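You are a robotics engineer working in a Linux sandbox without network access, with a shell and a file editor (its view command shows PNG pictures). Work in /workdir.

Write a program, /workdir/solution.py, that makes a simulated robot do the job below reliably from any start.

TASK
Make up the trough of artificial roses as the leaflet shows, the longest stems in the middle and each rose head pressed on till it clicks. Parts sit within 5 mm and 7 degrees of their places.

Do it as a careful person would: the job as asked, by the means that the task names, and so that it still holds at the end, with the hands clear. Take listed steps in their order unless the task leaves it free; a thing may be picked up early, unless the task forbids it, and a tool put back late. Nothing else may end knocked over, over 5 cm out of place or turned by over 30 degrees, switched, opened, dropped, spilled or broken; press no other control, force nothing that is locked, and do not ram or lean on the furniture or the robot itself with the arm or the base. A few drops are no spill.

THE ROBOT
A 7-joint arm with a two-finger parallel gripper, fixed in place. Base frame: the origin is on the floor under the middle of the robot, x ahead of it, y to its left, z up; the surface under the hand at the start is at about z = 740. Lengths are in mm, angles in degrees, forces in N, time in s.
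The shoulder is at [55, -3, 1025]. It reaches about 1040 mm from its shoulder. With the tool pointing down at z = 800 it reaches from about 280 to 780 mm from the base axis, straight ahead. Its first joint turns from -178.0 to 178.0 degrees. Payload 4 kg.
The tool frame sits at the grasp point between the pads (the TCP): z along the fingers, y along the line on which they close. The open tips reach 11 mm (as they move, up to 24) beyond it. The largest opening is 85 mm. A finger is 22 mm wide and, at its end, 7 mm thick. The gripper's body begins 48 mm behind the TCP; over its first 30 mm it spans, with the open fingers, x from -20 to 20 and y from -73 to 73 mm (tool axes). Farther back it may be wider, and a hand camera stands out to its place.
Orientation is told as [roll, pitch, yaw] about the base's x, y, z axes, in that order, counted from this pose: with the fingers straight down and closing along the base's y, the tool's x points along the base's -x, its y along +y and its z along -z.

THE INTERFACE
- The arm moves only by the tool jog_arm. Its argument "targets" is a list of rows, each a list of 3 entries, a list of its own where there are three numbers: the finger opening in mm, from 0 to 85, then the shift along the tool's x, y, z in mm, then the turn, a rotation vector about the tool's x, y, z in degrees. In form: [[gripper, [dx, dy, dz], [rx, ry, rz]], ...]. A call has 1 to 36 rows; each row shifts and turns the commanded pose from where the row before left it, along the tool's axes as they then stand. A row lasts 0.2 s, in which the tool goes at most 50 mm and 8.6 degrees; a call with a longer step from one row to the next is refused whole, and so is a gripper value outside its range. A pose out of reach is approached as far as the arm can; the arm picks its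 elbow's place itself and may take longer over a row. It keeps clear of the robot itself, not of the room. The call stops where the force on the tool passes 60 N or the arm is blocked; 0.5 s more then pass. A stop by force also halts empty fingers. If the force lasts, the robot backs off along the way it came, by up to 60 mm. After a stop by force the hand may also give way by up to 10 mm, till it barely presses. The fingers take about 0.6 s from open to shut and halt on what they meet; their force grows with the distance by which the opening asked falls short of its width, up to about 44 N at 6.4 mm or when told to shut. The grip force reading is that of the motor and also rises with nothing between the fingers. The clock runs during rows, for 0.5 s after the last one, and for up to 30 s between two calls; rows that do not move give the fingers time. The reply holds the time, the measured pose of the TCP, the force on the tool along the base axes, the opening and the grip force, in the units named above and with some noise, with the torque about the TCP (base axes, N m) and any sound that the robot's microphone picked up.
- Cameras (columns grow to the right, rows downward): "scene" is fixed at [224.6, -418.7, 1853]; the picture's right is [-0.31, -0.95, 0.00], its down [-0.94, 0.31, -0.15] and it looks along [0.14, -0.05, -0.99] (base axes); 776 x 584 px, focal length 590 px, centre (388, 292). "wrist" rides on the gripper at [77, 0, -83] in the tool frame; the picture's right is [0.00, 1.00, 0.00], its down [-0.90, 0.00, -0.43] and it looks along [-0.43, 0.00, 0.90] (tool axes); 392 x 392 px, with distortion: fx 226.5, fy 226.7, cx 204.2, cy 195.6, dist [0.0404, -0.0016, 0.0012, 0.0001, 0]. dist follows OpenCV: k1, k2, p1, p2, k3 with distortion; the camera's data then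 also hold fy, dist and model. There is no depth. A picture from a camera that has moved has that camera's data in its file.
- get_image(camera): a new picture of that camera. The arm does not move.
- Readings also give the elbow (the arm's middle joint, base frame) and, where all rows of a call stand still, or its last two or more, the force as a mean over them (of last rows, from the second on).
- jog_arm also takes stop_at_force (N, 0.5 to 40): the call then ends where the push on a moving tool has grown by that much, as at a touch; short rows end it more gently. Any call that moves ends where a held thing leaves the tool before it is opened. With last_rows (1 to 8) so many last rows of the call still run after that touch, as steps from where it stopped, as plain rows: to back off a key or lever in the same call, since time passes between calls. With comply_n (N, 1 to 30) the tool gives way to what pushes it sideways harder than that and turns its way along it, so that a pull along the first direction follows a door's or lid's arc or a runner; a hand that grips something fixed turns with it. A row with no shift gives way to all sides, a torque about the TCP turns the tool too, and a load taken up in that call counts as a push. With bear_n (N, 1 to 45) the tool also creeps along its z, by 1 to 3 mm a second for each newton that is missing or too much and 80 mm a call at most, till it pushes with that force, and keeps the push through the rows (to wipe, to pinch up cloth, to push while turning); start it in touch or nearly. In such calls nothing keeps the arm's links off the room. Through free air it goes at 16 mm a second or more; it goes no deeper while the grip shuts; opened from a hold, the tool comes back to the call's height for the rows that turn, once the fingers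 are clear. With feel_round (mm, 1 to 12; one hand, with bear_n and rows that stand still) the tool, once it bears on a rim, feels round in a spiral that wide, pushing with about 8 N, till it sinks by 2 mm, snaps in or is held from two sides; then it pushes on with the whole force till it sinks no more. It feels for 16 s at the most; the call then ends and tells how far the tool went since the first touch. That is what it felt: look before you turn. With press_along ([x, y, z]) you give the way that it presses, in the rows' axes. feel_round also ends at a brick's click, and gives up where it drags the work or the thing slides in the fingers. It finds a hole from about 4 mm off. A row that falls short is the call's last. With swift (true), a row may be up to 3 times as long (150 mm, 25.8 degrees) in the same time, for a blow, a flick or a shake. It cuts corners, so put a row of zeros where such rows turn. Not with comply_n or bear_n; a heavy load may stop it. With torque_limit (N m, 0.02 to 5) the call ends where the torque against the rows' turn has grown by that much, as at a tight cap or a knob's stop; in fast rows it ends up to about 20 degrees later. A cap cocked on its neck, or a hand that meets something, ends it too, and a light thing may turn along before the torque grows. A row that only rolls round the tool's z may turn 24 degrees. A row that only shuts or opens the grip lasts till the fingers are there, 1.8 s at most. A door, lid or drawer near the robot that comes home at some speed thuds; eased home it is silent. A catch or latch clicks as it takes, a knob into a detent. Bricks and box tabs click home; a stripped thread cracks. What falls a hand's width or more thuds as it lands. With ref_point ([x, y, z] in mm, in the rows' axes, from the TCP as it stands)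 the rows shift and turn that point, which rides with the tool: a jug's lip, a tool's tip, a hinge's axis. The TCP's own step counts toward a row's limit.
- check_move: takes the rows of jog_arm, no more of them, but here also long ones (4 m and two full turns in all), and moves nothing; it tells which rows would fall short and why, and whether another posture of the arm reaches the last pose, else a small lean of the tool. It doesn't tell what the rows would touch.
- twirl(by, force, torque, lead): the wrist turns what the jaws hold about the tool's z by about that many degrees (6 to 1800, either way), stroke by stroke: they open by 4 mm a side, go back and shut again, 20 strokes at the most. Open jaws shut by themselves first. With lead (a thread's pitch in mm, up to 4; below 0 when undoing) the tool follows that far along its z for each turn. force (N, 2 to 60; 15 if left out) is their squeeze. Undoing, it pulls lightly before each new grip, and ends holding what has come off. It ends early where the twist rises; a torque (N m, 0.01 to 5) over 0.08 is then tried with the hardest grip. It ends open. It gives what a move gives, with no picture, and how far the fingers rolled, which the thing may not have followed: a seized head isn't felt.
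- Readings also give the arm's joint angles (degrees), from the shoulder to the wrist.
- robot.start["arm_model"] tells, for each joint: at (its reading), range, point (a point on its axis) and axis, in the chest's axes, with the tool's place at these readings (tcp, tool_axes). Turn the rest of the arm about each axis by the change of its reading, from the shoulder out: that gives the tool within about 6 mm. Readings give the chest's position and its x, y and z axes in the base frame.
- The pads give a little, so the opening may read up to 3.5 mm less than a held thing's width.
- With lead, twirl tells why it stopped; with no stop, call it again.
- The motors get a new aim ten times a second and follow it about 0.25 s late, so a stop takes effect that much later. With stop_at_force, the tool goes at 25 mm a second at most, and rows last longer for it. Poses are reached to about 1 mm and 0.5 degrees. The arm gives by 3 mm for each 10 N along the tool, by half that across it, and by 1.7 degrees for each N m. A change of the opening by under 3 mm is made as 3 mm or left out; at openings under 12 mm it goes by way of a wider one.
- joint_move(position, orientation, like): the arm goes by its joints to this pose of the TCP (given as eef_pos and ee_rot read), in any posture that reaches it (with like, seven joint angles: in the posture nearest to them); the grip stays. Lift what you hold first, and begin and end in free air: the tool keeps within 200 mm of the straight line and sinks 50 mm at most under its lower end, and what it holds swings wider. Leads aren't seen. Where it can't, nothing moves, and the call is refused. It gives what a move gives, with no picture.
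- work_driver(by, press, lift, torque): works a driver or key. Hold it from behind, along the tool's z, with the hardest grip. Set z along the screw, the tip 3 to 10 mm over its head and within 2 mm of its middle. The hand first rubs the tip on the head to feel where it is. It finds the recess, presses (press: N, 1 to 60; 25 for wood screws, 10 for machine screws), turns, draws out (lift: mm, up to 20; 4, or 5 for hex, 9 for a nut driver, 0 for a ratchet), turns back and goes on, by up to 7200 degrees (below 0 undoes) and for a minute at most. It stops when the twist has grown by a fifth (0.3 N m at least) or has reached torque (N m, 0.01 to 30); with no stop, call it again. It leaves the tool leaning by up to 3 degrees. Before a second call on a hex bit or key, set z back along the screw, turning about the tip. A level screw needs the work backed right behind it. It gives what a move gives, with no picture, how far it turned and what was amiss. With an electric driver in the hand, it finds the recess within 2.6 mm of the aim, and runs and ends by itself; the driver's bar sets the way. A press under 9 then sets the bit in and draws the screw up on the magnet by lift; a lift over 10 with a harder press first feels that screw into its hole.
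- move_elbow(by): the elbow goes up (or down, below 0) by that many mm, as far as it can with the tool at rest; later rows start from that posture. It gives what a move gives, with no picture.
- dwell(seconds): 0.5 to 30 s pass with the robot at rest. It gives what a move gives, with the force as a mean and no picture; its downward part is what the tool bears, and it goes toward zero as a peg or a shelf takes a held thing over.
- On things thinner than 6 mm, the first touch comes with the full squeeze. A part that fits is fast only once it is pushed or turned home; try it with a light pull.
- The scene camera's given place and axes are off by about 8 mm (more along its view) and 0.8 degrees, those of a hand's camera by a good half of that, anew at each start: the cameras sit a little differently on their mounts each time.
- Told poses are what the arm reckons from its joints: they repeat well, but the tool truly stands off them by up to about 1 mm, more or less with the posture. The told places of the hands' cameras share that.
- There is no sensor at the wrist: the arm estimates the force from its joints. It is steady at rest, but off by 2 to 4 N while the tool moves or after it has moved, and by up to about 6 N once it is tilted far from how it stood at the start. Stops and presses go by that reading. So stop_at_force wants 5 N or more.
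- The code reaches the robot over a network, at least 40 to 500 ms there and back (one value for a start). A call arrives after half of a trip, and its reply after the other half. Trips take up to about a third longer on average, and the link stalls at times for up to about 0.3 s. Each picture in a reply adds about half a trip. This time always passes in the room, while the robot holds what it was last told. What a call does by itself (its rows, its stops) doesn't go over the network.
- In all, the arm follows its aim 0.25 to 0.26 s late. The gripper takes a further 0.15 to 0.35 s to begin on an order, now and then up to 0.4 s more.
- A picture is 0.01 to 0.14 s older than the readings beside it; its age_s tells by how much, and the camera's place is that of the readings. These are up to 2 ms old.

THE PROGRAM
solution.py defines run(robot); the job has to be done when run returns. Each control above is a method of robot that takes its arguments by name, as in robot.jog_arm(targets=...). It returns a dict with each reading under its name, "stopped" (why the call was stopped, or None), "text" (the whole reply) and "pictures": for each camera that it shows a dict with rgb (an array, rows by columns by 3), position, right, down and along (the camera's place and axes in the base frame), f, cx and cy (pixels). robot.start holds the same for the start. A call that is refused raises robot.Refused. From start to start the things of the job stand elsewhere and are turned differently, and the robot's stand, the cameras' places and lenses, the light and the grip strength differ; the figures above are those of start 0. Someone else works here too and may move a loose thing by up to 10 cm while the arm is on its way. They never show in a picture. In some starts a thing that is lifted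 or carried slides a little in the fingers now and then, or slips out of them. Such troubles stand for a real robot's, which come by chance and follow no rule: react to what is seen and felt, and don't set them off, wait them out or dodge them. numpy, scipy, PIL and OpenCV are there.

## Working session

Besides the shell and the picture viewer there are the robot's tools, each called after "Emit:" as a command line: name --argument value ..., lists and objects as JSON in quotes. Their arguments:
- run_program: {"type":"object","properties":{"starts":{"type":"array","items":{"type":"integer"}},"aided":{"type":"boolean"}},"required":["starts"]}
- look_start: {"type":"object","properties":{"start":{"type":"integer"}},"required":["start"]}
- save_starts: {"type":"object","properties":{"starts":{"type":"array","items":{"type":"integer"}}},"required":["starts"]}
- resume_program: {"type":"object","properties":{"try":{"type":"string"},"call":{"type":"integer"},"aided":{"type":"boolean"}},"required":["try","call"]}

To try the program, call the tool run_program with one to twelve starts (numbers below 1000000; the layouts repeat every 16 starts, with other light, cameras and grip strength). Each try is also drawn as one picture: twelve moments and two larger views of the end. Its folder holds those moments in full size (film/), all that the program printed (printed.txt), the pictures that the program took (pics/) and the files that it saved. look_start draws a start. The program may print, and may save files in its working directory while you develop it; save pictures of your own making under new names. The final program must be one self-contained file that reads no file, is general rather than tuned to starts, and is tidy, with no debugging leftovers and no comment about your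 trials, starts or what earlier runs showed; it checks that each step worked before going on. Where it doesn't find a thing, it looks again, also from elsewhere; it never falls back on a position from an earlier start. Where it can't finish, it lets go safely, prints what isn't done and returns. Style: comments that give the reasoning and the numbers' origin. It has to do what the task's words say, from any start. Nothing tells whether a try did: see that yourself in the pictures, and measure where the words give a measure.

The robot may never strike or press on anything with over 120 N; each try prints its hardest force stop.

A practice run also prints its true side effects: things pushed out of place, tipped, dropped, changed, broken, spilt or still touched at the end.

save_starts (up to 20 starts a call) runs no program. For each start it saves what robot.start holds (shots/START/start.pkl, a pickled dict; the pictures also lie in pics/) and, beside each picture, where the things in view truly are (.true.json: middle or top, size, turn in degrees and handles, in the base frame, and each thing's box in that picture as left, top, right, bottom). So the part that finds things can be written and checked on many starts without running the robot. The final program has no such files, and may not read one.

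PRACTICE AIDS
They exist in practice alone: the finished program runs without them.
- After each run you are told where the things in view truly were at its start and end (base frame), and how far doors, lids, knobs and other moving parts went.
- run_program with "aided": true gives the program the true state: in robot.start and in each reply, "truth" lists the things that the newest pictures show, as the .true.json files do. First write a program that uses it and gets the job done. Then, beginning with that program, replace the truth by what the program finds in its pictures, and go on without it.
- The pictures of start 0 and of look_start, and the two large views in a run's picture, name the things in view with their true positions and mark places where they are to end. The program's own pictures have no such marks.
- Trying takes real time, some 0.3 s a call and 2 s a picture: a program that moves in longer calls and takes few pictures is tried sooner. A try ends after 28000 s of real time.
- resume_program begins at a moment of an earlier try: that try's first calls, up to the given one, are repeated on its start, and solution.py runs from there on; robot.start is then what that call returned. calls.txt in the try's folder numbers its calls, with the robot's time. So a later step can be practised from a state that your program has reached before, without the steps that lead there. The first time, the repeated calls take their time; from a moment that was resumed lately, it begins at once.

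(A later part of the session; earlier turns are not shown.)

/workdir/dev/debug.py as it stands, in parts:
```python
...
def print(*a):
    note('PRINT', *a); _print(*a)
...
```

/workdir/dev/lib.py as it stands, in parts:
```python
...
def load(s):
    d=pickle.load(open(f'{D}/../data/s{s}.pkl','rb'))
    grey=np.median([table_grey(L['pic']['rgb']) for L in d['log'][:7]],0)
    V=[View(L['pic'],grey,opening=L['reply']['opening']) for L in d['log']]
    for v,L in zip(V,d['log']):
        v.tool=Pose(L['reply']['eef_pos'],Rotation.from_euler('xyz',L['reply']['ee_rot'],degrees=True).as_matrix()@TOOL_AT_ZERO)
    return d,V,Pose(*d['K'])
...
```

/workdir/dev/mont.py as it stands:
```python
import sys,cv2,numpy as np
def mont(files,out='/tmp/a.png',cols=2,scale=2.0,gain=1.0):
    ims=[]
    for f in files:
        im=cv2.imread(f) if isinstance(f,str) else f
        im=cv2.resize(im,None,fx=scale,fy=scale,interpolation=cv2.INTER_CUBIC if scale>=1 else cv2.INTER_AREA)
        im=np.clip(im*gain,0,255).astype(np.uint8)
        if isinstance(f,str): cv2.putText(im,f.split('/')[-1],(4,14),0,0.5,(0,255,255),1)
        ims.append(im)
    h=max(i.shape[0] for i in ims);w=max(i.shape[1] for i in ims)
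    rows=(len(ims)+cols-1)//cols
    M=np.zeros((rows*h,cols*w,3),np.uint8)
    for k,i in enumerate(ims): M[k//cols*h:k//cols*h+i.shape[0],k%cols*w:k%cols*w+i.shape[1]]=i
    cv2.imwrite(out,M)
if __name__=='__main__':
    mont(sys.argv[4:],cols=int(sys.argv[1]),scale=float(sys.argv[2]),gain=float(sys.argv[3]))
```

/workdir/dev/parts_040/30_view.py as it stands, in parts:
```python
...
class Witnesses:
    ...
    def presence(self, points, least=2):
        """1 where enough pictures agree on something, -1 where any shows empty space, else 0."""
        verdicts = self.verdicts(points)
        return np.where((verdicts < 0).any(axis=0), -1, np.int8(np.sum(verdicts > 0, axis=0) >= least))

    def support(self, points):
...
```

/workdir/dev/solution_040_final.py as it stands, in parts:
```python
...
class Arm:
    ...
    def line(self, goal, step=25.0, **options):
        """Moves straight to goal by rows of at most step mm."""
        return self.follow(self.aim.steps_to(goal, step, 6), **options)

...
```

```bash
cd /workdir && python3 - <<'E'
p='dev/parts/30_view.py'; s=open(p).read()
old='''        """1 where enough pictures agree on something, -1 where any shows empty space, else 0."""
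        verdicts = self.verdicts(points)
        return np.where((verdicts < 0).any(axis=0), -1, np.int8(np.sum(verdicts > 0, axis=0) >= least))
'''
new='''        """1 where enough pictures agree on something, else -1 where any shows empty space, else 0.

        From afar a shaft is 2 px wide and may blur away, so two more pictures outvote one that misses it.
        """
        verdicts = self.verdicts(points)
        seen, missed = np.sum(verdicts > 0, axis=0), np.sum(verdicts < 0, axis=0)
        return np.where(seen >= least + 2 * missed, 1, -np.int8(missed > 0))
'''
assert old in s; open(p,'w').write(s.replace(old,new))
E
cat > /tmp/l146.py <<'E'
import glob,os,json,sys,numpy as np
run=sys.argv[1]
fs=sorted(glob.glob(f'/workdir/runs/{run}/pics/*_wrist.json'),key=lambda f:int(os.path.basename(f).split('_')[0]))[1:]
for i,f in enumerate(fs[:int(sys.argv[3])]):
    j=json.load(open(f))
    if i>=int(sys.argv[2]): print(i,os.path.basename(f)[:4],j['position'],np.round(j['along'],2))
E
python3 /tmp/l146.py 040_start146 28 150
```

```text
28 110_ [716.0, -270.4, 1006.3] [-0.6  -0.18 -0.78]
29 113_ [706.7, -420.1, 1020.2] [-0.37 -0.2  -0.91]
30 117_ [556.4, -564.0, 997.3] [ 0.5   0.4  -0.77]
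31 122_ [623.6, -546.6, 934.8] [ 0.33  0.12 -0.93]
32 132_ [463.7, -245.3, 926.5] [-0.35  0.06 -0.93]
33 141_ [479.0, -276.9, 1035.4] [-0.37  0.07 -0.93]
34 144_ [297.0, -347.3, 1008.6] [ 0.26  0.47 -0.85]
35 148_ [463.8, -215.2, 935.6] [-0.37 -0.23 -0.9 ]
36 157_ [372.2, -418.6, 977.4] [ 0.3   0.31 -0.9 ]
37 160_ [480.4, -528.0, 978.2] [ 0.3  0.3 -0.9]
38 162_ [403.5, -468.8, 961.0] [ 0.35  0.15 -0.92]
39 166_ [412.3, -486.7, 912.8] [ 0.3   0.3  -0.91]
40 171_ [401.9, -497.4, 1039.7] [ 0.31  0.26 -0.92]
41 174_ [580.8, -349.6, 1011.7] [-0.36 -0.05 -0.93]
42 180_ [427.3, -298.7, 965.7] [ 0.48  0.75 -0.45]
43 183_ [652.7, -259.6, 1020.8] [-0.43  0.64 -0.63]
44 192_ [561.9, 1.8, 973.6] [-0.12 -0.64 -0.76]
45 199_ [678.3, -274.7, 1006.3] [-0.46 -0.46 -0.76]
46 201_ [599.6, -219.2, 1003.0] [-0.45 -0.46 -0.76]
47 203_ [679.7, -220.8, 988.9] [-0.46 -0.45 -0.76]
48 212_ [645.0, -53.8, 988.6] [-0.16 -0.88 -0.44]
49 215_ [429.0, -145.7, 996.5] [ 0.8  -0.45 -0.4 ]
50 219_ [376.1, 33.4, 976.0] [ 0.85 -0.26 -0.47]
51 223_ [546.8, 190.7, 971.8] [ 0.18 -0.87 -0.45]
52 228_ [627.5, 53.3, 974.5] [-0.2  -0.62 -0.76]
53 236_ [478.8, -442.5, 1004.3] [-0.65  0.   -0.76]
54 239_ [526.4, -413.9, 1001.9] [-0.65 -0.   -0.76]
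55 241_ [526.5, -469.8, 989.7] [-0.65 -0.   -0.76]
56 250_ [609.1, -315.1, 987.6] [-0.7  -0.55 -0.45]
57 253_ [380.2, -239.6, 992.3] [ 0.18 -0.88 -0.45]
58 256_ [660.5, 80.7, 982.0] [ 0.18 -0.88 -0.45]
59 259_ [488.7, -77.2, 985.0] [ 0.85 -0.25 -0.46]
60 263_ [725.5, -50.1, 1000.0] [-0.11 -0.67 -0.74]
61 270_ [618.0, -208.0, 1034.0] [-0.56 -0.32 -0.76]
62 272_ [658.6, -222.3, 1033.0] [-0.56 -0.32 -0.76]
63 274_ [659.3, -275.9, 1022.4] [-0.57 -0.32 -0.76]
64 283_ [610.4, -89.9, 998.3] [-0.17 -0.88 -0.44]
65 286_ [394.0, -181.3, 1009.0] [ 0.71 -0.51 -0.48]
66 289_ [433.6, -20.7, 989.2] [ 0.84 -0.24 -0.49]
67 294_ [604.2, 133.4, 984.5] [ 0.39 -0.88 -0.26]
68 300_ [563.3, -118.0, 1004.8] [ 0.62  0.19 -0.76]
69 310_ [558.3, -328.9, 1034.3] [-0.63 -0.17 -0.76]
70 312_ [559.1, -353.1, 1032.4] [-0.63 -0.17 -0.76]
71 314_ [559.9, -408.5, 1021.2] [-0.63 -0.17 -0.76]
72 323_ [579.8, -227.1, 996.7] [-0.46 -0.77 -0.44]
73 328_ [344.1, -237.7, 1008.3] [ 0.61 -0.66 -0.45]
74 333_ [437.7, -133.9, 997.3] [ 0.85 -0.24 -0.48]
75 336_ [608.8, 22.6, 993.4] [ 0.3  -0.88 -0.36]
76 343_ [566.1, -230.0, 1035.1] [ 0.62  0.18 -0.76]
77 350_ [566.8, -312.7, 1064.0] [-0.56 -0.32 -0.76]
78 353_ [622.3, -231.9, 1063.5] [-0.56 -0.33 -0.76]
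79 356_ [554.0, -243.4, 1081.8] [ 0.05 -0.32 -0.95]
80 361_ [468.0, -417.6, 1059.1] [ 0.32  0.35 -0.88]
81 365_ [621.6, -312.2, 1050.4] [-0.56 -0.32 -0.76]
82 370_ [566.8, -312.7, 1062.7] [-0.56 -0.32 -0.76]
83 372_ [623.1, -231.8, 1062.4] [-0.56 -0.33 -0.76]
84 376_ [554.4, -243.6, 1083.5] [ 0.05 -0.32 -0.95]
85 381_ [467.8, -418.0, 1058.4] [ 0.32  0.35 -0.88]
86 385_ [621.6, -311.9, 1050.4] [-0.56 -0.33 -0.76]
87 390_ [566.8, -312.3, 1062.0] [-0.57 -0.32 -0.76]
88 392_ [622.7, -232.3, 1063.7] [-0.57 -0.32 -0.76]
89 395_ [552.9, -243.4, 1082.6] [ 0.06 -0.32 -0.95]
90 399_ [470.1, -421.0, 1057.3] [ 0.33  0.37 -0.87]
91 403_ [624.0, -309.3, 1052.4] [-0.56 -0.33 -0.76]
92 408_ [569.1, -310.7, 1063.5] [-0.56 -0.32 -0.76]
93 410_ [622.3, -231.7, 1071.4] [-0.57 -0.32 -0.76]
94 412_ [619.1, -314.3, 1057.6] [-0.56 -0.32 -0.76]
95 417_ [550.3, -274.1, 1068.4] [-0.57 -0.32 -0.76]
96 419_ [623.9, -232.4, 1073.8] [-0.56 -0.32 -0.76]
97 421_ [628.5, -307.6, 1056.6] [-0.56 -0.33 -0.76]
98 427_ [558.4, -286.7, 1069.3] [-0.46 -0.45 -0.76]
99 429_ [607.8, -237.1, 1063.5] [-0.47 -0.45 -0.76]
100 431_ [602.4, -298.4, 1062.9] [-0.46 -0.45 -0.76]
101 439_ [573.6, -228.2, 1027.6] [ 0.62  0.17 -0.76]
102 451_ [451.0, -330.4, 1250.2] [ 0.39  0.11 -0.91]
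103 454_ [327.6, -444.7, 1201.1] [-0.02 -0.32 -0.95]
104 456_ [285.7, -428.8, 1200.4] [-0.02 -0.33 -0.95]
105 458_ [342.5, -401.6, 1201.3] [-0.02 -0.32 -0.95]
106 461_ [478.7, -338.3, 1227.2] [-0.11  0.09 -0.99]
107 463_ [433.3, -343.0, 1228.0] [-0.1   0.09 -0.99]
108 465_ [474.8, -293.5, 1227.6] [-0.11  0.09 -0.99]
109 469_ [621.1, -63.4, 1204.3] [ 0.15 -0.27 -0.95]
110 471_ [585.8, -91.7, 1204.1] [ 0.15 -0.26 -0.95]
111 473_ [592.9, -27.6, 1203.6] [ 0.15 -0.27 -0.95]
112 477_ [586.6, -65.4, 1134.8] [-0.21 -0.5  -0.84]
113 481_ [390.9, -441.8, 1177.9] [ 0.41  0.37 -0.83]
114 484_ [273.7, -314.1, 1128.4] [ 0.7  -0.05 -0.71]
115 488_ [687.5, -191.3, 1177.1] [-0.43 -0.27 -0.86]
116 492_ [321.8, -454.9, 1128.6] [-0.35 -0.2  -0.92]
117 494_ [280.8, -435.9, 1128.8] [-0.35 -0.2  -0.92]
118 497_ [339.1, -414.7, 1128.0] [-0.35 -0.19 -0.92]
119 499_ [302.9, -454.5, 1122.1] [-0.31  0.41 -0.86]
120 501_ [258.9, -440.3, 1121.5] [-0.31  0.41 -0.86]
121 503_ [317.9, -411.6, 1122.5] [-0.32  0.41 -0.85]
122 506_ [294.6, -462.6, 1121.0] [ 0.1   0.35 -0.93]
123 508_ [250.0, -452.8, 1120.5] [ 0.11  0.35 -0.93]
124 510_ [303.5, -419.2, 1121.5] [ 0.11  0.35 -0.93]
125 514_ [421.6, -301.5, 987.2] [ 0.7   0.56 -0.45]
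126 516_ [643.7, -340.2, 1039.4] [-0.17  0.76 -0.63]
127 520_ [668.1, -210.0, 1035.8] [-0.46  0.43 -0.77]
128 527_ [567.6, -312.2, 1064.5] [-0.56 -0.33 -0.76]
129 529_ [621.4, -231.3, 1064.5] [-0.56 -0.32 -0.76]
130 532_ [553.9, -243.5, 1082.9] [ 0.05 -0.32 -0.95]
131 537_ [467.4, -416.3, 1059.9] [ 0.32  0.35 -0.88]
132 541_ [621.8, -313.2, 1051.7] [-0.56 -0.32 -0.76]
133 549_ [574.1, -126.0, 1008.0] [-0.16 -0.88 -0.44]
134 553_ [355.7, -217.6, 1017.7] [ 0.71 -0.53 -0.47]
135 556_ [434.3, -124.2, 949.9] [ 0.72 -0.35 -0.6 ]
136 565_ [518.9, -372.5, 993.4] [ 0.22  0.51 -0.83]
137 570_ [732.9, -153.9, 928.6] [-0.44 -0.28 -0.85]
138 578_ [517.3, -159.4, 888.9] [-0.51 -0.32 -0.79]
139 588_ [492.8, -348.6, 981.7] [-0.49  0.38 -0.78]
140 591_ [330.5, -103.7, 982.5] [ 0.15 -0.6  -0.79]
141 597_ [389.7, -235.1, 939.0] [ 0.01  0.01 -1.  ]
142 608_ [470.2, -198.9, 897.2] [ 0.27 -0.96  0.09]
143 611_ [430.2, -209.3, 895.9] [ 0.26 -0.96  0.1 ]
144 614_ [469.5, -280.0, 887.1] [ 0.27 -0.96  0.1 ]
145 621_ [543.7, -163.7, 1005.9] [-0.21 -0.86 -0.46]
146 626_ [272.6, -405.8, 1017.7] [ 0.9   0.29 -0.32]
147 629_ [151.9, -456.0, 860.5] [ 0.98 -0.13 -0.18]
148 636_ [374.3, -310.7, 853.4] [-0.19 -0.95 -0.24]
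149 642_ [292.9, -608.1, 894.5] [ 0.39  0.67 -0.63]
```

```bash
cd /workdir && python3 - <<'E'
import sys; sys.path.insert(0,'dev')
from mont import mont
mont([f'runs/040_start146/pics/{n}_wrist.png' for n in (343,350,353,365,370,385,403,412,421,431,527,541)],cols=4,scale=1.2,gain=1.2)
E
sed -n 310,395p runs/040_start146/calls.txt | tr '\n' ';'
```

```text
310 463.5 s jog_arm;311 463.6 s get_image;312 464.8 s jog_arm;313 464.9 s get_image;314 467.8 s jog_arm;315 468.9 s move_elbow;316 469.0 s get_image;317 472.1 s jog_arm;318 473.7 s jog_arm;319 475.5 s jog_arm;320 476.3 s move_elbow;321 476.4 s get_image;322 478.9 s jog_arm;323 480.7 s jog_arm;324 482.2 s jog_arm;325 482.2 s get_image;326 483.0 s jog_arm;327 484.5 s jog_arm;328 485.7 s jog_arm;329 486.8 s jog_arm;330 486.9 s get_image;331 488.1 s jog_arm;332 488.2 s get_image;333 491.1 s jog_arm;334 492.0 s move_elbow;335 492.0 s get_image;336 494.4 s jog_arm;337 495.2 s move_elbow;338 497.2 s jog_arm;339 499.5 s jog_arm;340 499.6 s get_image;341 502.0 s jog_arm;342 503.8 s jog_arm;343 505.6 s jog_arm;344 505.7 s get_image;345 506.5 s jog_arm;346 508.1 s jog_arm;347 509.2 s jog_arm;348 510.4 s jog_arm;349 510.4 s get_image;350 511.7 s jog_arm;351 511.7 s get_image;352 514.7 s jog_arm;353 515.5 s move_elbow;354 515.6 s get_image;355 520.6 s jog_arm;356 522.2 s jog_arm;357 522.3 s get_image;358 524.8 s jog_arm;359 526.3 s jog_arm;360 527.5 s jog_arm;361 527.6 s get_image;362 528.4 s jog_arm;363 530.5 s jog_arm;364 531.6 s jog_arm;365 532.8 s jog_arm;366 532.9 s get_image;367 534.1 s jog_arm;368 534.2 s get_image;369 536.7 s jog_arm;370 536.8 s get_image;371 537.6 s jog_arm;372 539.2 s jog_arm;373 540.4 s jog_arm;374 541.6 s jog_arm;375 541.6 s get_image;376 543.1 s jog_arm;377 543.1 s get_image;378 545.5 s jog_arm;379 545.5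 s get_image;380 546.4 s jog_arm;381 548.0 s jog_arm;382 549.2 s jog_arm;383 550.5 s jog_arm;384 550.5 s get_image;385 551.6 s jog_arm;386 551.6 s get_image;387 555.3 s jog_arm;388 555.4 s get_image;389 556.2 s jog_arm;390 558.2 s jog_arm;391 559.3 s jog_arm;392 560.1 s jog_arm;393 564.4 s jog_arm;394 569.0 s jog_arm;395 570.1 s move_elbow;
```

View /tmp/a.png

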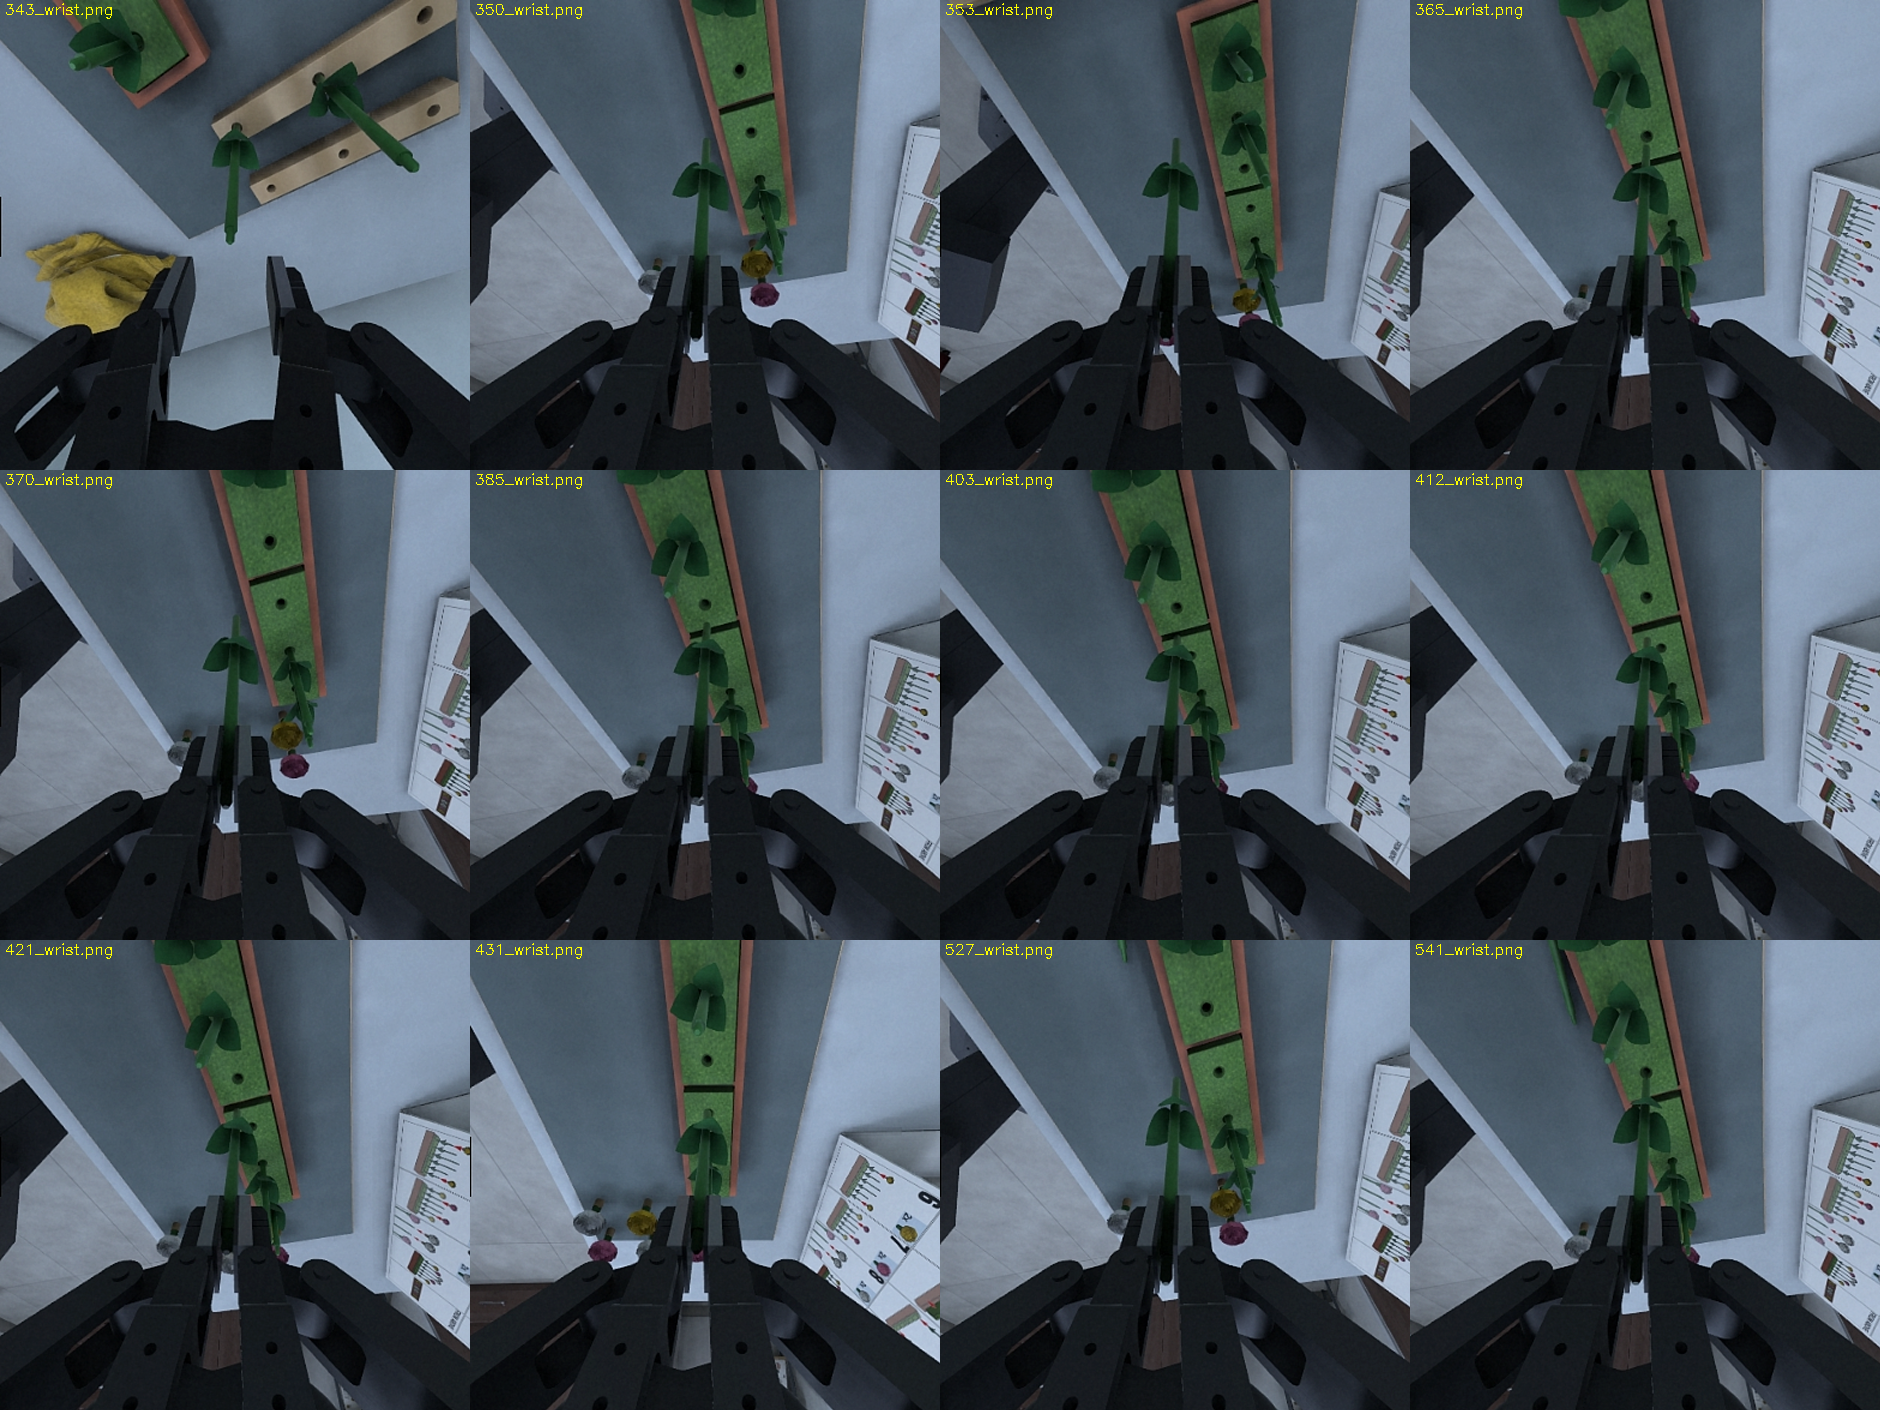

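```bash
cd /workdir && cat > solution.py <<'E'
import pickle
def run(robot):
    r=robot.get_image(camera='wrist')
    s=robot.start
    print({k:s.get(k) for k in ('eef_pos','ee_rot','opening','force','text')})
    print({k:r.get(k) for k in ('eef_pos','ee_rot','opening')})
    for t in r['truth']:
        if 'stem' in t['name'] or 'trough' in t['name'] or 'block' in t['name']: print(t)
    pickle.dump(dict(start=s,r=r),open('probe.pkl','wb'))
E
```

```text
(no output)
```

Emit:
resume_program --try "040_start146" --call 363 --aided true

```text
start 146: the program ran to its end; ended at 531 s after 1 calls; force stops 0; side effects: rose stem is still touched; picture: runs/042_start146/film.png
truly, at the start (base frame, mm): moss block middle [472.0, -214.0, 774.0], turned 24.0 degrees; moss block middle [683.0, -510.0, 765.0], turned -119.0 degrees; short stem middle [600.0, -42.0, 815.0], turned -135.0 degrees; medium stem middle [656.0, -96.0, 831.0], turned -135.0 degrees; long stem middle [660.0, -208.0, 845.0], turned -135.0 degrees; long stem middle [603.0, -149.0, 846.0], turned -135.0 degrees; medium stem middle [713.0, -153.0, 831.0], turned -135.0 degrees; short stem middle [547.0, -95.0, 815.0], turned -135.0 degrees; yellow rose head middle [290.0, -460.0, 787.0], turned -135.0 degrees; pink rose head middle [293.0, -569.0, 787.0], turned -135.0 degrees; white rose head middle [233.0, -403.0, 787.0], turned -135.0 degrees; white rose head middle [237.0, -513.0, 787.0], turned -135.0 degrees; pink rose head middle [180.0, -456.0, 787.0], turned -135.0 degrees; yellow rose head middle [346.0, -516.0, 787.0], turned -135.0 degrees; flower trough middle [521.0, -380.0, 772.0], turned -135.0 degrees; flower kit board middle [484.0, -343.0, 758.0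], turned -135.0 degrees
truly, at the end (base frame, mm): moss block middle [575.0, -323.0, 782.0], turned -135.0 degrees; moss block middle [465.0, -435.0, 782.0], turned -135.0 degrees; short stem middle [426.0, -475.0, 836.0], turned 153.0 degrees; medium stem middle [462.0, -432.0, 851.0], turned 40.0 degrees; long stem middle [527.0, -363.0, 887.0], turned 45.0 degrees; long stem middle [603.0, -149.0, 846.0], turned -135.0 degrees; medium stem middle [575.0, -327.0, 851.0], turned 174.0 degrees; short stem middle [612.0, -291.0, 835.0], turned -170.0 degrees; yellow rose head middle [290.0, -460.0, 787.0], turned -135.0 degrees; pink rose head middle [293.0, -569.0, 787.0], turned -135.0 degrees; white rose head middle [233.0, -403.0, 787.0], turned -135.0 degrees; white rose head middle [237.0, -513.0, 787.0], turned -135.0 degrees; pink rose head middle [180.0, -456.0, 787.0], turned -135.0 degrees; yellow rose head middle [346.0, -516.0, 787.0], turned -135.0 degrees; flower trough middle [521.0, -380.0, 772.0], turned -135.0 degrees; flower kit board middle [484.0, -343.0, 758.0], turned -135.0 degrees
{'eef_pos': [541.6, -359.8, 970.6], 'ee_rot': [-0.4, -15.1, -150.1], 'opening': 6.9, 'force': [0.0, 0.0, 2.1], 'text': "clock: 530.5\neef_pos: [541.6, -359.8, 970.6]\nee_rot: [-0.4, -15.1, -150.1]\nforce: [0.0, 0.0, 2.1]\nwrist_torque: [0.01, 0.13, -0.05]\nopening: 6.9\ngrip_force: 34.2\njoint angles: [-27.2, 50.6, 9.4, 43.5, 6.0, 93.4, 63.4]\nelbow: [346.9, -154.0, 1290.9]\njoints allow a turn about the tool's z of: [260.0, -120.0]\nchest position: [0.0, 0.1, 1024.7]\nchest axes: [[1.0, 0.0, 0.0], [0.0, 1.0, 0.0], [0.0, 0.0, 1.0]]\nstopped in row 8: the force on the tool changed by as much as was asked; the commanded pose now lies on the row's line, as far along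 as the tool got"}
{'eef_pos': None, 'ee_rot': None, 'opening': None}
{'name': 'moss block', 'centre': [575.0, -323.0, 782.0], 'size': [149.0, 50.0, 50.0], 'yaw': -135.0, 'tilt': 0, 'foot_top_z': [757.0, 807.0]}
{'name': 'moss block', 'centre': [465.0, -435.0, 782.0], 'size': [149.0, 50.0, 50.0], 'yaw': -135.0, 'tilt': 0, 'foot_top_z': [757.0, 807.0]}
{'name': 'short stem', 'centre': [426.0, -475.0, 836.0], 'size': [39.0, 37.0, 125.0], 'yaw': 153.0, 'tilt': 0, 'foot_top_z': [773.0, 898.0]}
{'name': 'medium stem', 'centre': [462.0, -432.0, 851.0], 'size': [39.0, 37.0, 155.0], 'yaw': 40.0, 'tilt': 0, 'foot_top_z': [773.0, 928.0]}
{'name': 'long stem', 'centre': [527.0, -363.0, 887.0], 'size': [39.0, 37.0, 185.0], 'yaw': 45.0, 'tilt': 11, 'foot_top_z': [791.0, 982.0]}
{'name': 'long stem', 'centre': [603.0, -149.0, 846.0], 'size': [39.0, 37.0, 185.0], 'yaw': -135.0, 'tilt': 2, 'foot_top_z': [752.0, 939.0]}
{'name': 'medium stem', 'centre': [575.0, -327.0, 851.0], 'size': [39.0, 37.0, 155.0], 'yaw': 174.0, 'tilt': 0, 'foot_top_z': [773.0, 928.0]}
{'name': 'short stem', 'centre': [612.0, -291.0, 835.0], 'size': [39.0, 37.0, 125.0], 'yaw': -170.0, 'tilt': 0, 'foot_top_z': [773.0, 898.0]}
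{'name': 'flower trough', 'centre': [521.0, -380.0, 772.0], 'size': [324.0, 70.0, 46.0], 'yaw': -135.0, 'tilt': 0, 'foot_top_z': [749.0, 795.0]}
```

```bash
cd /workdir && cp dev/solution_040_final.py solution.py
```

```text
(no output)
```

```bash
cd /workdir && ls runs/042_start146 runs/042_start146/pics | head -30; python3 - <<'E'
import sys,pickle,cv2; sys.path.insert(0,'dev')
from mont import mont
d=pickle.load(open('runs/042_start146/probe.pkl','rb'))
im=d['r']['pictures']['wrist']['rgb'][:,:,::-1]
c=lambda i:(cv2.imread(f'runs/040_start146/pics/{i}_wrist.png') if isinstance(i,int) else i)[70:260,140:270].copy()
mont([c(350),c(365),c(im),c(370),c(385),c(403),c(527),c(541)],cols=4,scale=3.5,gain=1.8)
E
```

```text
runs/042_start146:
calls.txt
film
film.png
pics
printed.txt
probe.pkl
solution.py

runs/042_start146/pics:
407_wrist.json
407_wrist.png
```

View /tmp/a.png

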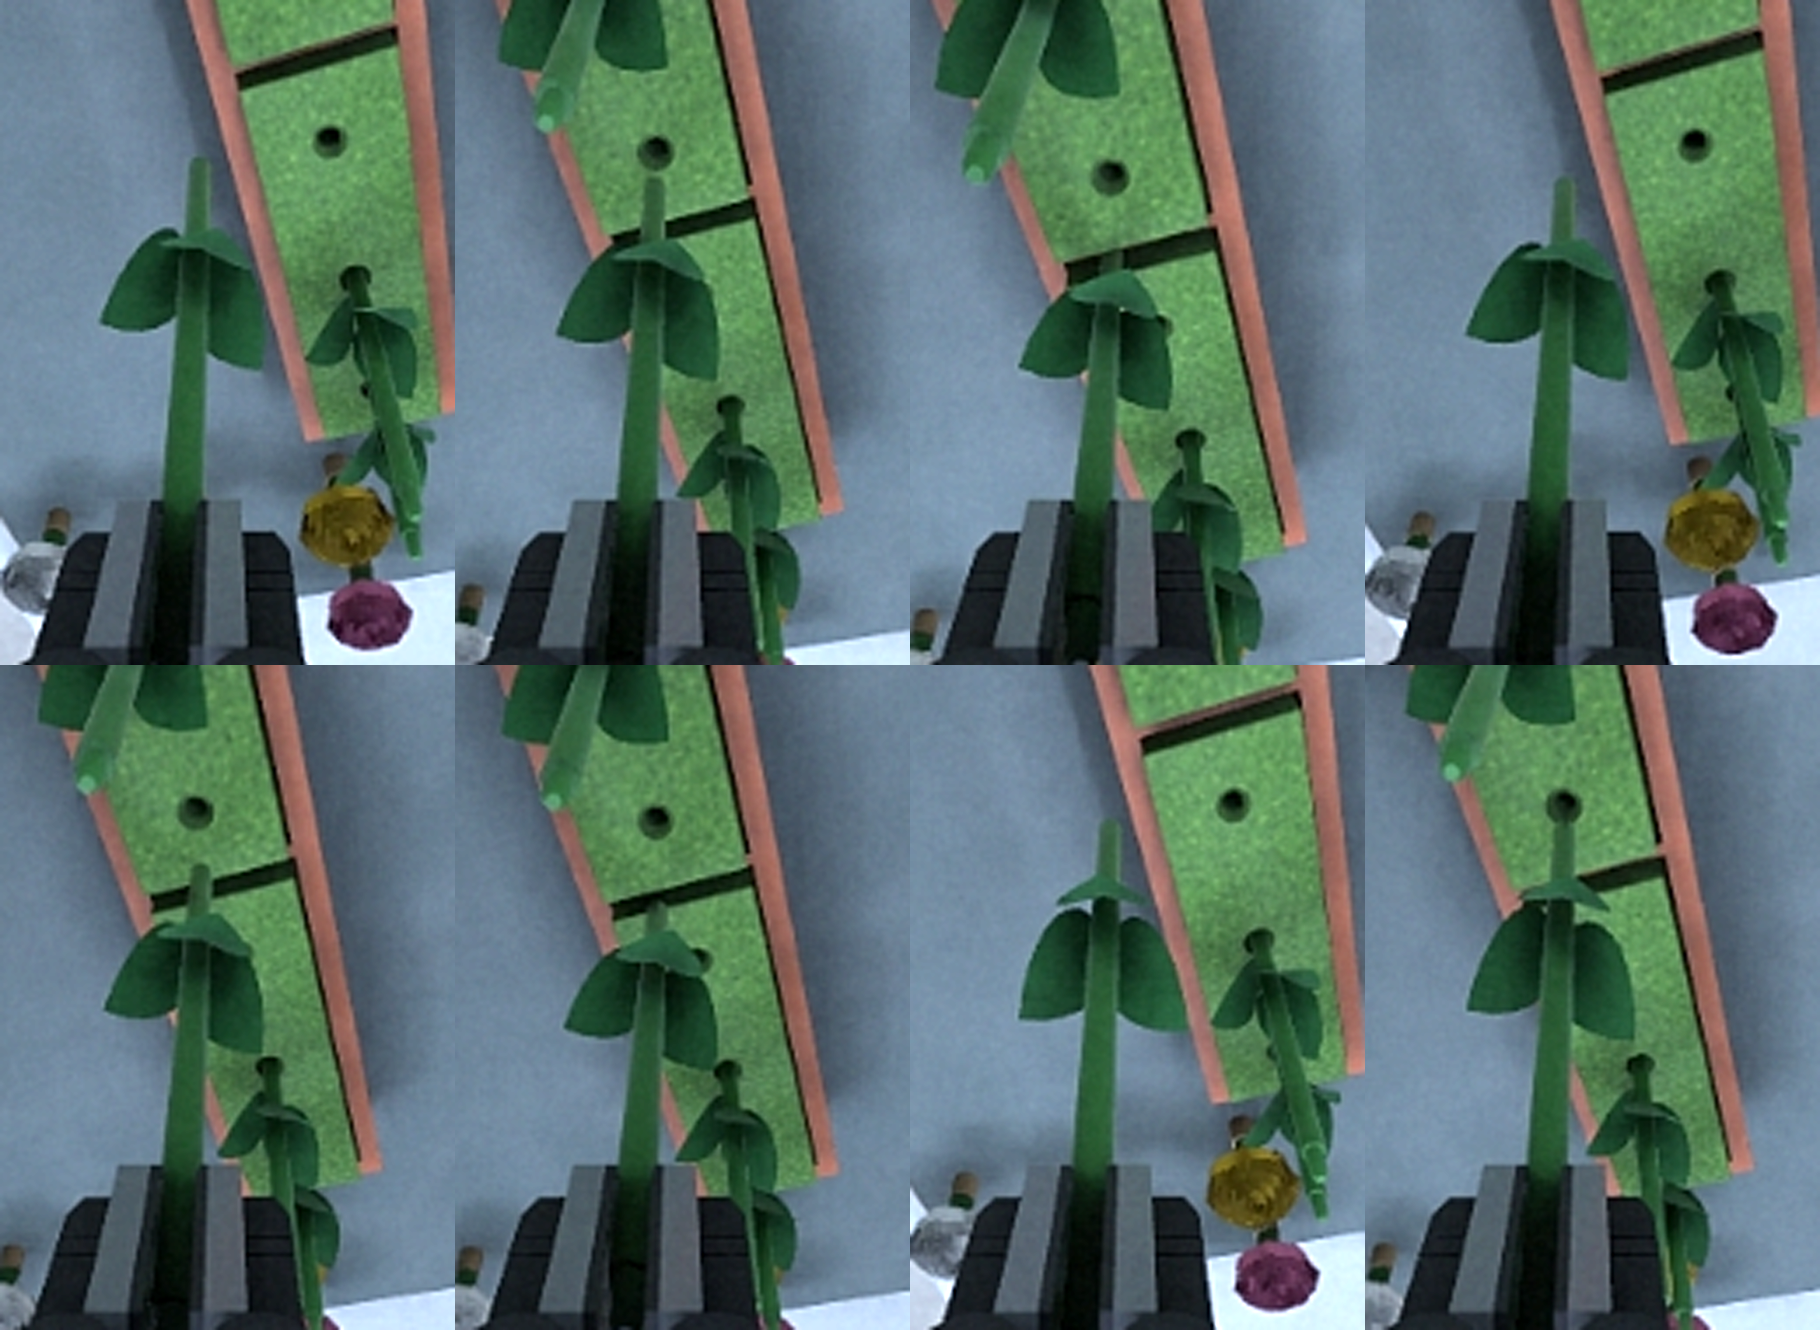

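```bash
cd /workdir && python3 - <<'E'
import sys,pickle,cv2,numpy as np; sys.path.insert(0,'dev')
from mont import mont
ns=(350,353,356,361,365,370,372,376,381,385,390,392,395,399,403,408,410,412,417,419,421,427,429,431)
def c(i):
    im=cv2.imread(f'runs/040_start146/pics/{i}_wrist.png')[100:230,165:235].copy()
    im=cv2.resize(np.clip(im*1.8,0,255).astype(np.uint8),None,fx=2.2,fy=2.2,interpolation=cv2.INTER_CUBIC)
    cv2.putText(im,str(i),(2,280),0,0.5,(0,255,255),1); cv2.line(im,(0,33),(30,33),(0,0,255),1); cv2.line(im,(120,33),(154,33),(0,0,255),1); return im
mont([c(i) for i in ns],cols=12,scale=1)
E
```

```text
(no output)
```

View /tmp/a.png

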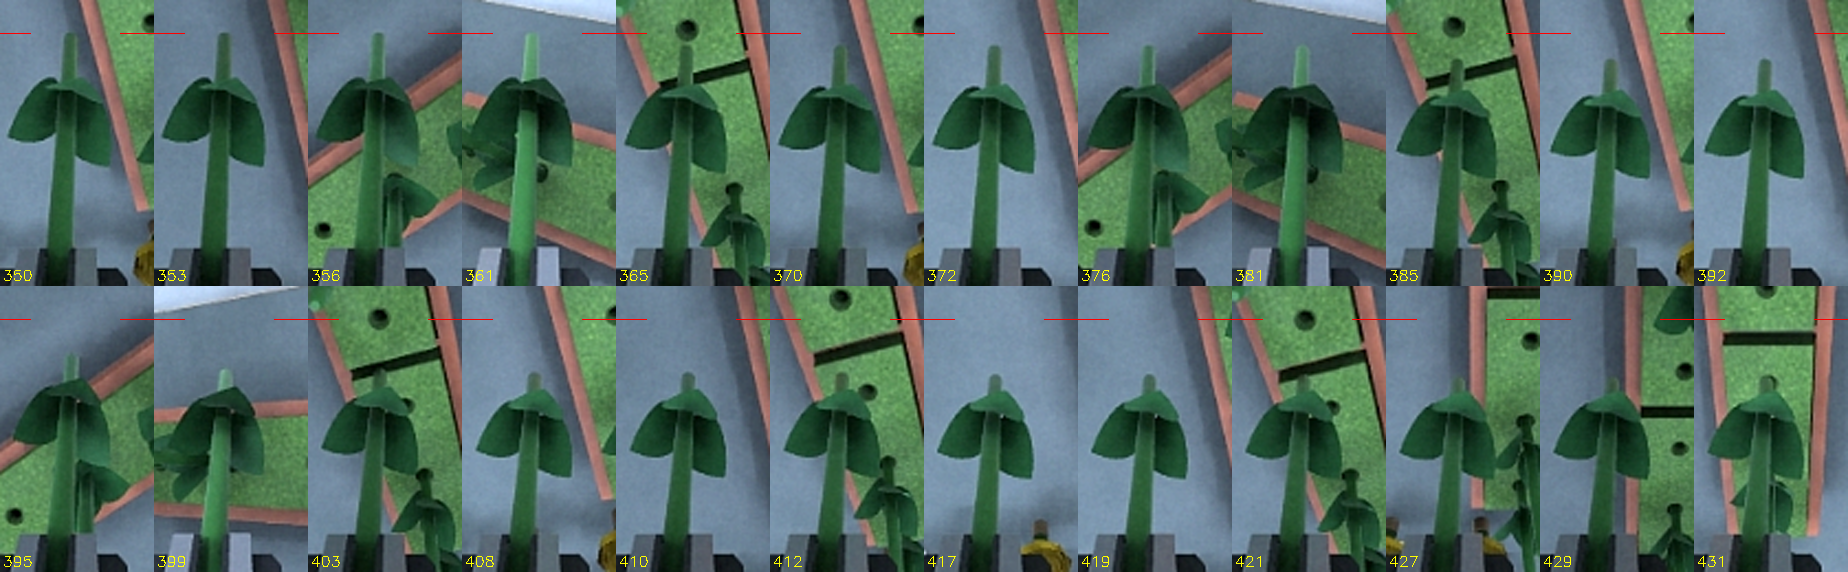

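```bash
cd /workdir && sed -n '/def travel/,$p' dev/parts/20_arm.py; sed -n '/def clearance/,/def follow/p' dev/parts/20_arm.py | head -80
```

```text
    def travel(self, goal, shapes, must=True):
        """Goes to goal round the shapes; tells whether there was a way."""
        if self.awry and self.load is None:
            self.unwind(shapes)
        route = self.plan(goal, shapes, 18) or self.plan(goal, shapes, 9)
        if route is None:
            if must:
                raise Setback("there is no free way")
            return False
        poses = []
        for a, b in zip(route, route[1:]):
            leg = [Pose(*pose) for pose in zip(*self._leg(a, b, 5))]
            kept = [leg[0]]
            for pose, after in zip(leg[1:], leg[2:]):
                if norm(after.p - kept[-1].p) > 42 or norm(kept[-1].turn_to(after)) > 8:
                    kept.append(pose)
            # The arm follows 0.25 s late; a row at rest keeps it from cutting the corner.
            poses += kept[1:] + [leg[-1], leg[-1]]
        poses.pop()
        # The elbow swings out as the wrist goes round the base or the tool leans, so it is raised every 25 degrees.
        ways = np.array([[level(pose.p - self.hand * pose.z - self.shoulder), pose.z] for pose in [self.aim] + poses])
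        swing = np.cumsum(angle(ways[:-1], ways[1:]).max(axis=1))
        stage = np.floor(swing / (swing[-1] + 0.01) * np.ceil(swing[-1] / 25))
        for k in np.unique(stage):
            stopped = self.follow([pose for pose, s in zip(poses, stage) if s == k])
            self.raise_elbow()
            if stopped:
                raise Setback(f"a move ended early: {stopped}")
        return True

    def raise_elbow(self):
        """Brings the elbow back over the arm's plane, where the reach model has it."""
        if norm(self._links(self.aim.p, self.aim.z)[0] - self.reply["elbow"]) > 35:
            with contextlib.suppress(self.robot.Refused):
                self._take(self.robot.move_elbow(by=150.0))

    def unwind(self, shapes):
        """Goes by the joints to the usual posture, the hand high and pointing down, if a way there is free."""
        now, out = np.array(self.reply["joint angles"]), self.aim.p - self.shoulder
        tool = self.chain(now)[-1].inverse() @ self.pose
        for swing, roll in itertools.product((0, 25, -25), (np.clip(now[6], -120, 120), 0)):
            way = np.linspace(now, (np.degrees(np.arctan2(out[1], out[0])) + swing, 15, 0, 75, 0, 90, roll), 37)
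            poses = [self.chain(angles)[-1] @ tool for angles in way]
            gaps = self.gaps(np.array([pose.p for pose in poses]), np.array([pose.R for pose in poses]), shapes)
            if np.all(gaps >= np.minimum(gaps[0] - 3, 35)):
                # In six short moves, so that the arm keeps to the way that was checked.
                with contextlib.suppress(self.robot.Refused):
                    for angles, pose in zip(way[6::6], poses[6::6]):
                        turned = Rotation.from_matrix(pose.R @ TOOL_AT_ZERO.T).as_euler("xyz", degrees=True)
                        self._take(self.robot.joint_move(position=pose.p.tolist(), orientation=turned.tolist(),
                                                         like=angles.tolist()))
                        if self.reply["stopped"]:
                            break
                self.aim = self.pose
                return

    def grip(self, opening):
        self.opening = float(opening)
        return self.follow([self.aim])
    def clearance(self, p, R, shapes, opening=None, load=None):
        return self.gaps(p, R, shapes, opening, load).min(axis=1)

    # ---- paths
    def _node(self, pose):
        return np.r_[pose.p, pose.z, self.roll(pose.p, pose.R)]

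    @staticmethod
    def _length(a, b):
        """The length of a leg; a degree counts as the 3 mm that it moves the hand's far parts."""
        return norm(a[..., :3] - b[..., :3]) + 3 * angle(a[..., 3:6], b[..., 3:6]) + 1.5 * np.abs(a[..., 6] - b[..., 6])

    def effort(self, p, R, start=None):
        """How long the ways to these poses are, from start or from where the tool is."""
        nodes = np.concatenate([p, R[..., 2], self.roll(p, R)[..., None]], axis=-1)
        return self._length(self._node(start or self.aim), nodes)

    def _leg(self, a, b, spacing):
        """Poses from node a to node b. The last joint turns evenly, so it never meets its stop."""
        t = np.linspace(0, 1, 2 + int(self._length(a, b) / spacing))[:, None]
        nodes = a + t * (b - a)
        p, z = nodes[:, :3], unit(nodes[:, 3:6])
        return p, self.with_roll(p, z, nodes[:, 6])

    def plan(self, goal, shapes, margin):
        """Nodes of a short free path to goal, or None."""
        first, last = self._node(self.aim), self._node(goal)
        ends_p, ends_R = np.array([self.aim.p, goal.p]), np.array([self.aim.R, goal.R])
        tight = self.gaps(ends_p, ends_R, shapes, load=self.load)
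        stiff = min(self.ease(ends_p, ends_R).min() - 1, 0)

        def free(a, b):
            p, R = self._leg(a, b, 14)
            if self.ease(p, R).min() < stiff:
                return False
            # Where an end is itself tight, the margin grows from what it has: steeply up to 0, then slowly.
            away = norm(p[:, None] - ends_p)[..., None]
            need = np.minimum(tight + 0.6 * away, np.maximum(tight, 0) + 0.12 * away).min(axis=1) - 1
            return all(np.all(self.gaps(p[k::4], R[k::4], shapes, load=self.load) >= need[k::4].clip(max=margin))
                       for k in (2, 0, 1, 3) if len(p) > k)

        def cost(route):
            return sum(self._length(a, b) + 40 for a, b in zip(route, route[1:]))

        def stray(node, spread):
            shift = np.r_[self.rng.normal(0, spread, 2), abs(self.rng.normal(0, spread))]
            lean = node[3:6] + self.rng.normal(0, spread / 500, 3) - self.rng.uniform(0, spread / 100) * UP
            return np.r_[node[:3] + shift, unit(lean), np.clip(node[6] + self.rng.normal(0, spread / 4), -150, 150)]

        def moved(node, by):
            return np.r_[node[:3] + by, node[3:]]

        if free(first, last):
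            return [first, last]
        routes = []
        for rise in (25, 60, 110, 170):
            top = max(first[2], last[2]) + rise
            routes += [[first, moved(first, (top - first[2]) * UP), moved(last, (top - last[2]) * UP), last],
                       [first, moved(first, -rise * first[3:6]), moved(last, -rise * last[3:6]), last]]
        routes += [[first, stray(first + self.rng.uniform() * (last - first), 90), last] for _ in range(60)]
        for route in sorted(routes, key=cost):
            if all(free(a, b) for a, b in zip(route, route[1:])):
                return route
        # No simple route: grow a tree of free legs from either end until they can be joined.
        trees = [[[first]], [[last]]]
        for k in range(700):
            mine, other = trees[k % 2], trees[1 - k % 2]
            branch = mine[self.rng.integers(len(mine))]
            node = stray(branch[-1], self.rng.choice([30, 60, 120]))
            if not free(branch[-1], node):
                continue
            mine.append(branch + [node])
            for twig in sorted(other, key=lambda b: self._length(b[-1], node))[:2]:
                if free(node, twig[-1]):
                    route = (mine[-1] + twig[::-1])[::-1 if k % 2 else 1]
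                    short = [0]
                    while short[-1] < len(route) - 1:
                        short.append(next(j for j in range(len(route) - 1, short[-1], -1)
                                          if j == short[-1] + 1 or free(route[short[-1]], route[j])))
                    return [route[j] for j in short]
```

```bash
cd /workdir && cat > solution.py <<'E'
def run(robot):
    r=robot.get_image(camera='wrist')
    s=robot.start
    print({k:s.get(k) for k in ('eef_pos','ee_rot','opening','force')})
    for t in r['truth']:
        if 'stem' in t['name']: print(t['name'],t['centre'],t['yaw'],t['tilt'],t['foot_top_z'])
E
```

```text
(no output)
```

Emit:
resume_program --try "040_start146" --call 357 --aided true

```text
start 146: the program ran to its end; ended at 522 s after 1 calls; force stops 0; side effects: rose stem is still touched; picture: runs/043_start146/film.png
truly, at the start (base frame, mm): moss block middle [472.0, -214.0, 774.0], turned 24.0 degrees; moss block middle [683.0, -510.0, 765.0], turned -119.0 degrees; short stem middle [600.0, -42.0, 815.0], turned -135.0 degrees; medium stem middle [656.0, -96.0, 831.0], turned -135.0 degrees; long stem middle [660.0, -208.0, 845.0], turned -135.0 degrees; long stem middle [603.0, -149.0, 846.0], turned -135.0 degrees; medium stem middle [713.0, -153.0, 831.0], turned -135.0 degrees; short stem middle [547.0, -95.0, 815.0], turned -135.0 degrees; yellow rose head middle [290.0, -460.0, 787.0], turned -135.0 degrees; pink rose head middle [293.0, -569.0, 787.0], turned -135.0 degrees; white rose head middle [233.0, -403.0, 787.0], turned -135.0 degrees; white rose head middle [237.0, -513.0, 787.0], turned -135.0 degrees; pink rose head middle [180.0, -456.0, 787.0], turned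 -135.0 degrees; yellow rose head middle [346.0, -516.0, 787.0], turned -135.0 degrees; flower trough middle [521.0, -380.0, 772.0], turned -135.0 degrees; flower kit board middle [484.0, -343.0, 758.0], turned -135.0 degrees
truly, at the end (base frame, mm): moss block middle [574.0, -325.0, 782.0], turned -135.0 degrees; moss block middle [465.0, -435.0, 782.0], turned -135.0 degrees; short stem middle [426.0, -475.0, 835.0], turned 153.0 degrees; medium stem middle [462.0, -432.0, 850.0], turned 40.0 degrees; long stem middle [540.0, -359.0, 902.0], turned -44.0 degrees; long stem middle [603.0, -149.0, 846.0], turned -135.0 degrees; medium stem middle [574.0, -329.0, 850.0], turned 175.0 degrees; short stem middle [611.0, -292.0, 835.0], turned -170.0 degrees; yellow rose head middle [290.0, -460.0, 787.0], turned -135.0 degrees; pink rose head middle [293.0, -569.0, 787.0], turned -135.0 degrees; white rose head middle [233.0, -403.0, 787.0], turned -135.0 degrees; white rose head middle [237.0, -513.0, 787.0], turned -135.0 degrees; pink rose head middle [180.0, -456.0, 787.0], turned -135.0 degrees; yellow rose head middle [346.0, -516.0, 787.0], turned -135.0 degrees; flower trough middle [521.0, -380.0, 772.0], turned -135.0 degrees; flower kit board middle [484.0, -343.0, 758.0], turned -135.0 degrees
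{'eef_pos': [481.1, -358.3, 963.8], 'ee_rot': [-32.4, 21.3, 123.9], 'opening': 6.9, 'force': [-2.0, -0.1, 1.1]}
short stem [426.0, -475.0, 835.0] 153.0 0 [773.0, 898.0]
medium stem [462.0, -432.0, 850.0] 40.0 0 [773.0, 928.0]
long stem [540.0, -359.0, 902.0] -44.0 41 [815.0, 990.0]
long stem [603.0, -149.0, 846.0] -135.0 2 [752.0, 939.0]
medium stem [574.0, -329.0, 850.0] 175.0 0 [773.0, 928.0]
short stem [611.0, -292.0, 835.0] -170.0 0 [773.0, 898.0]
```

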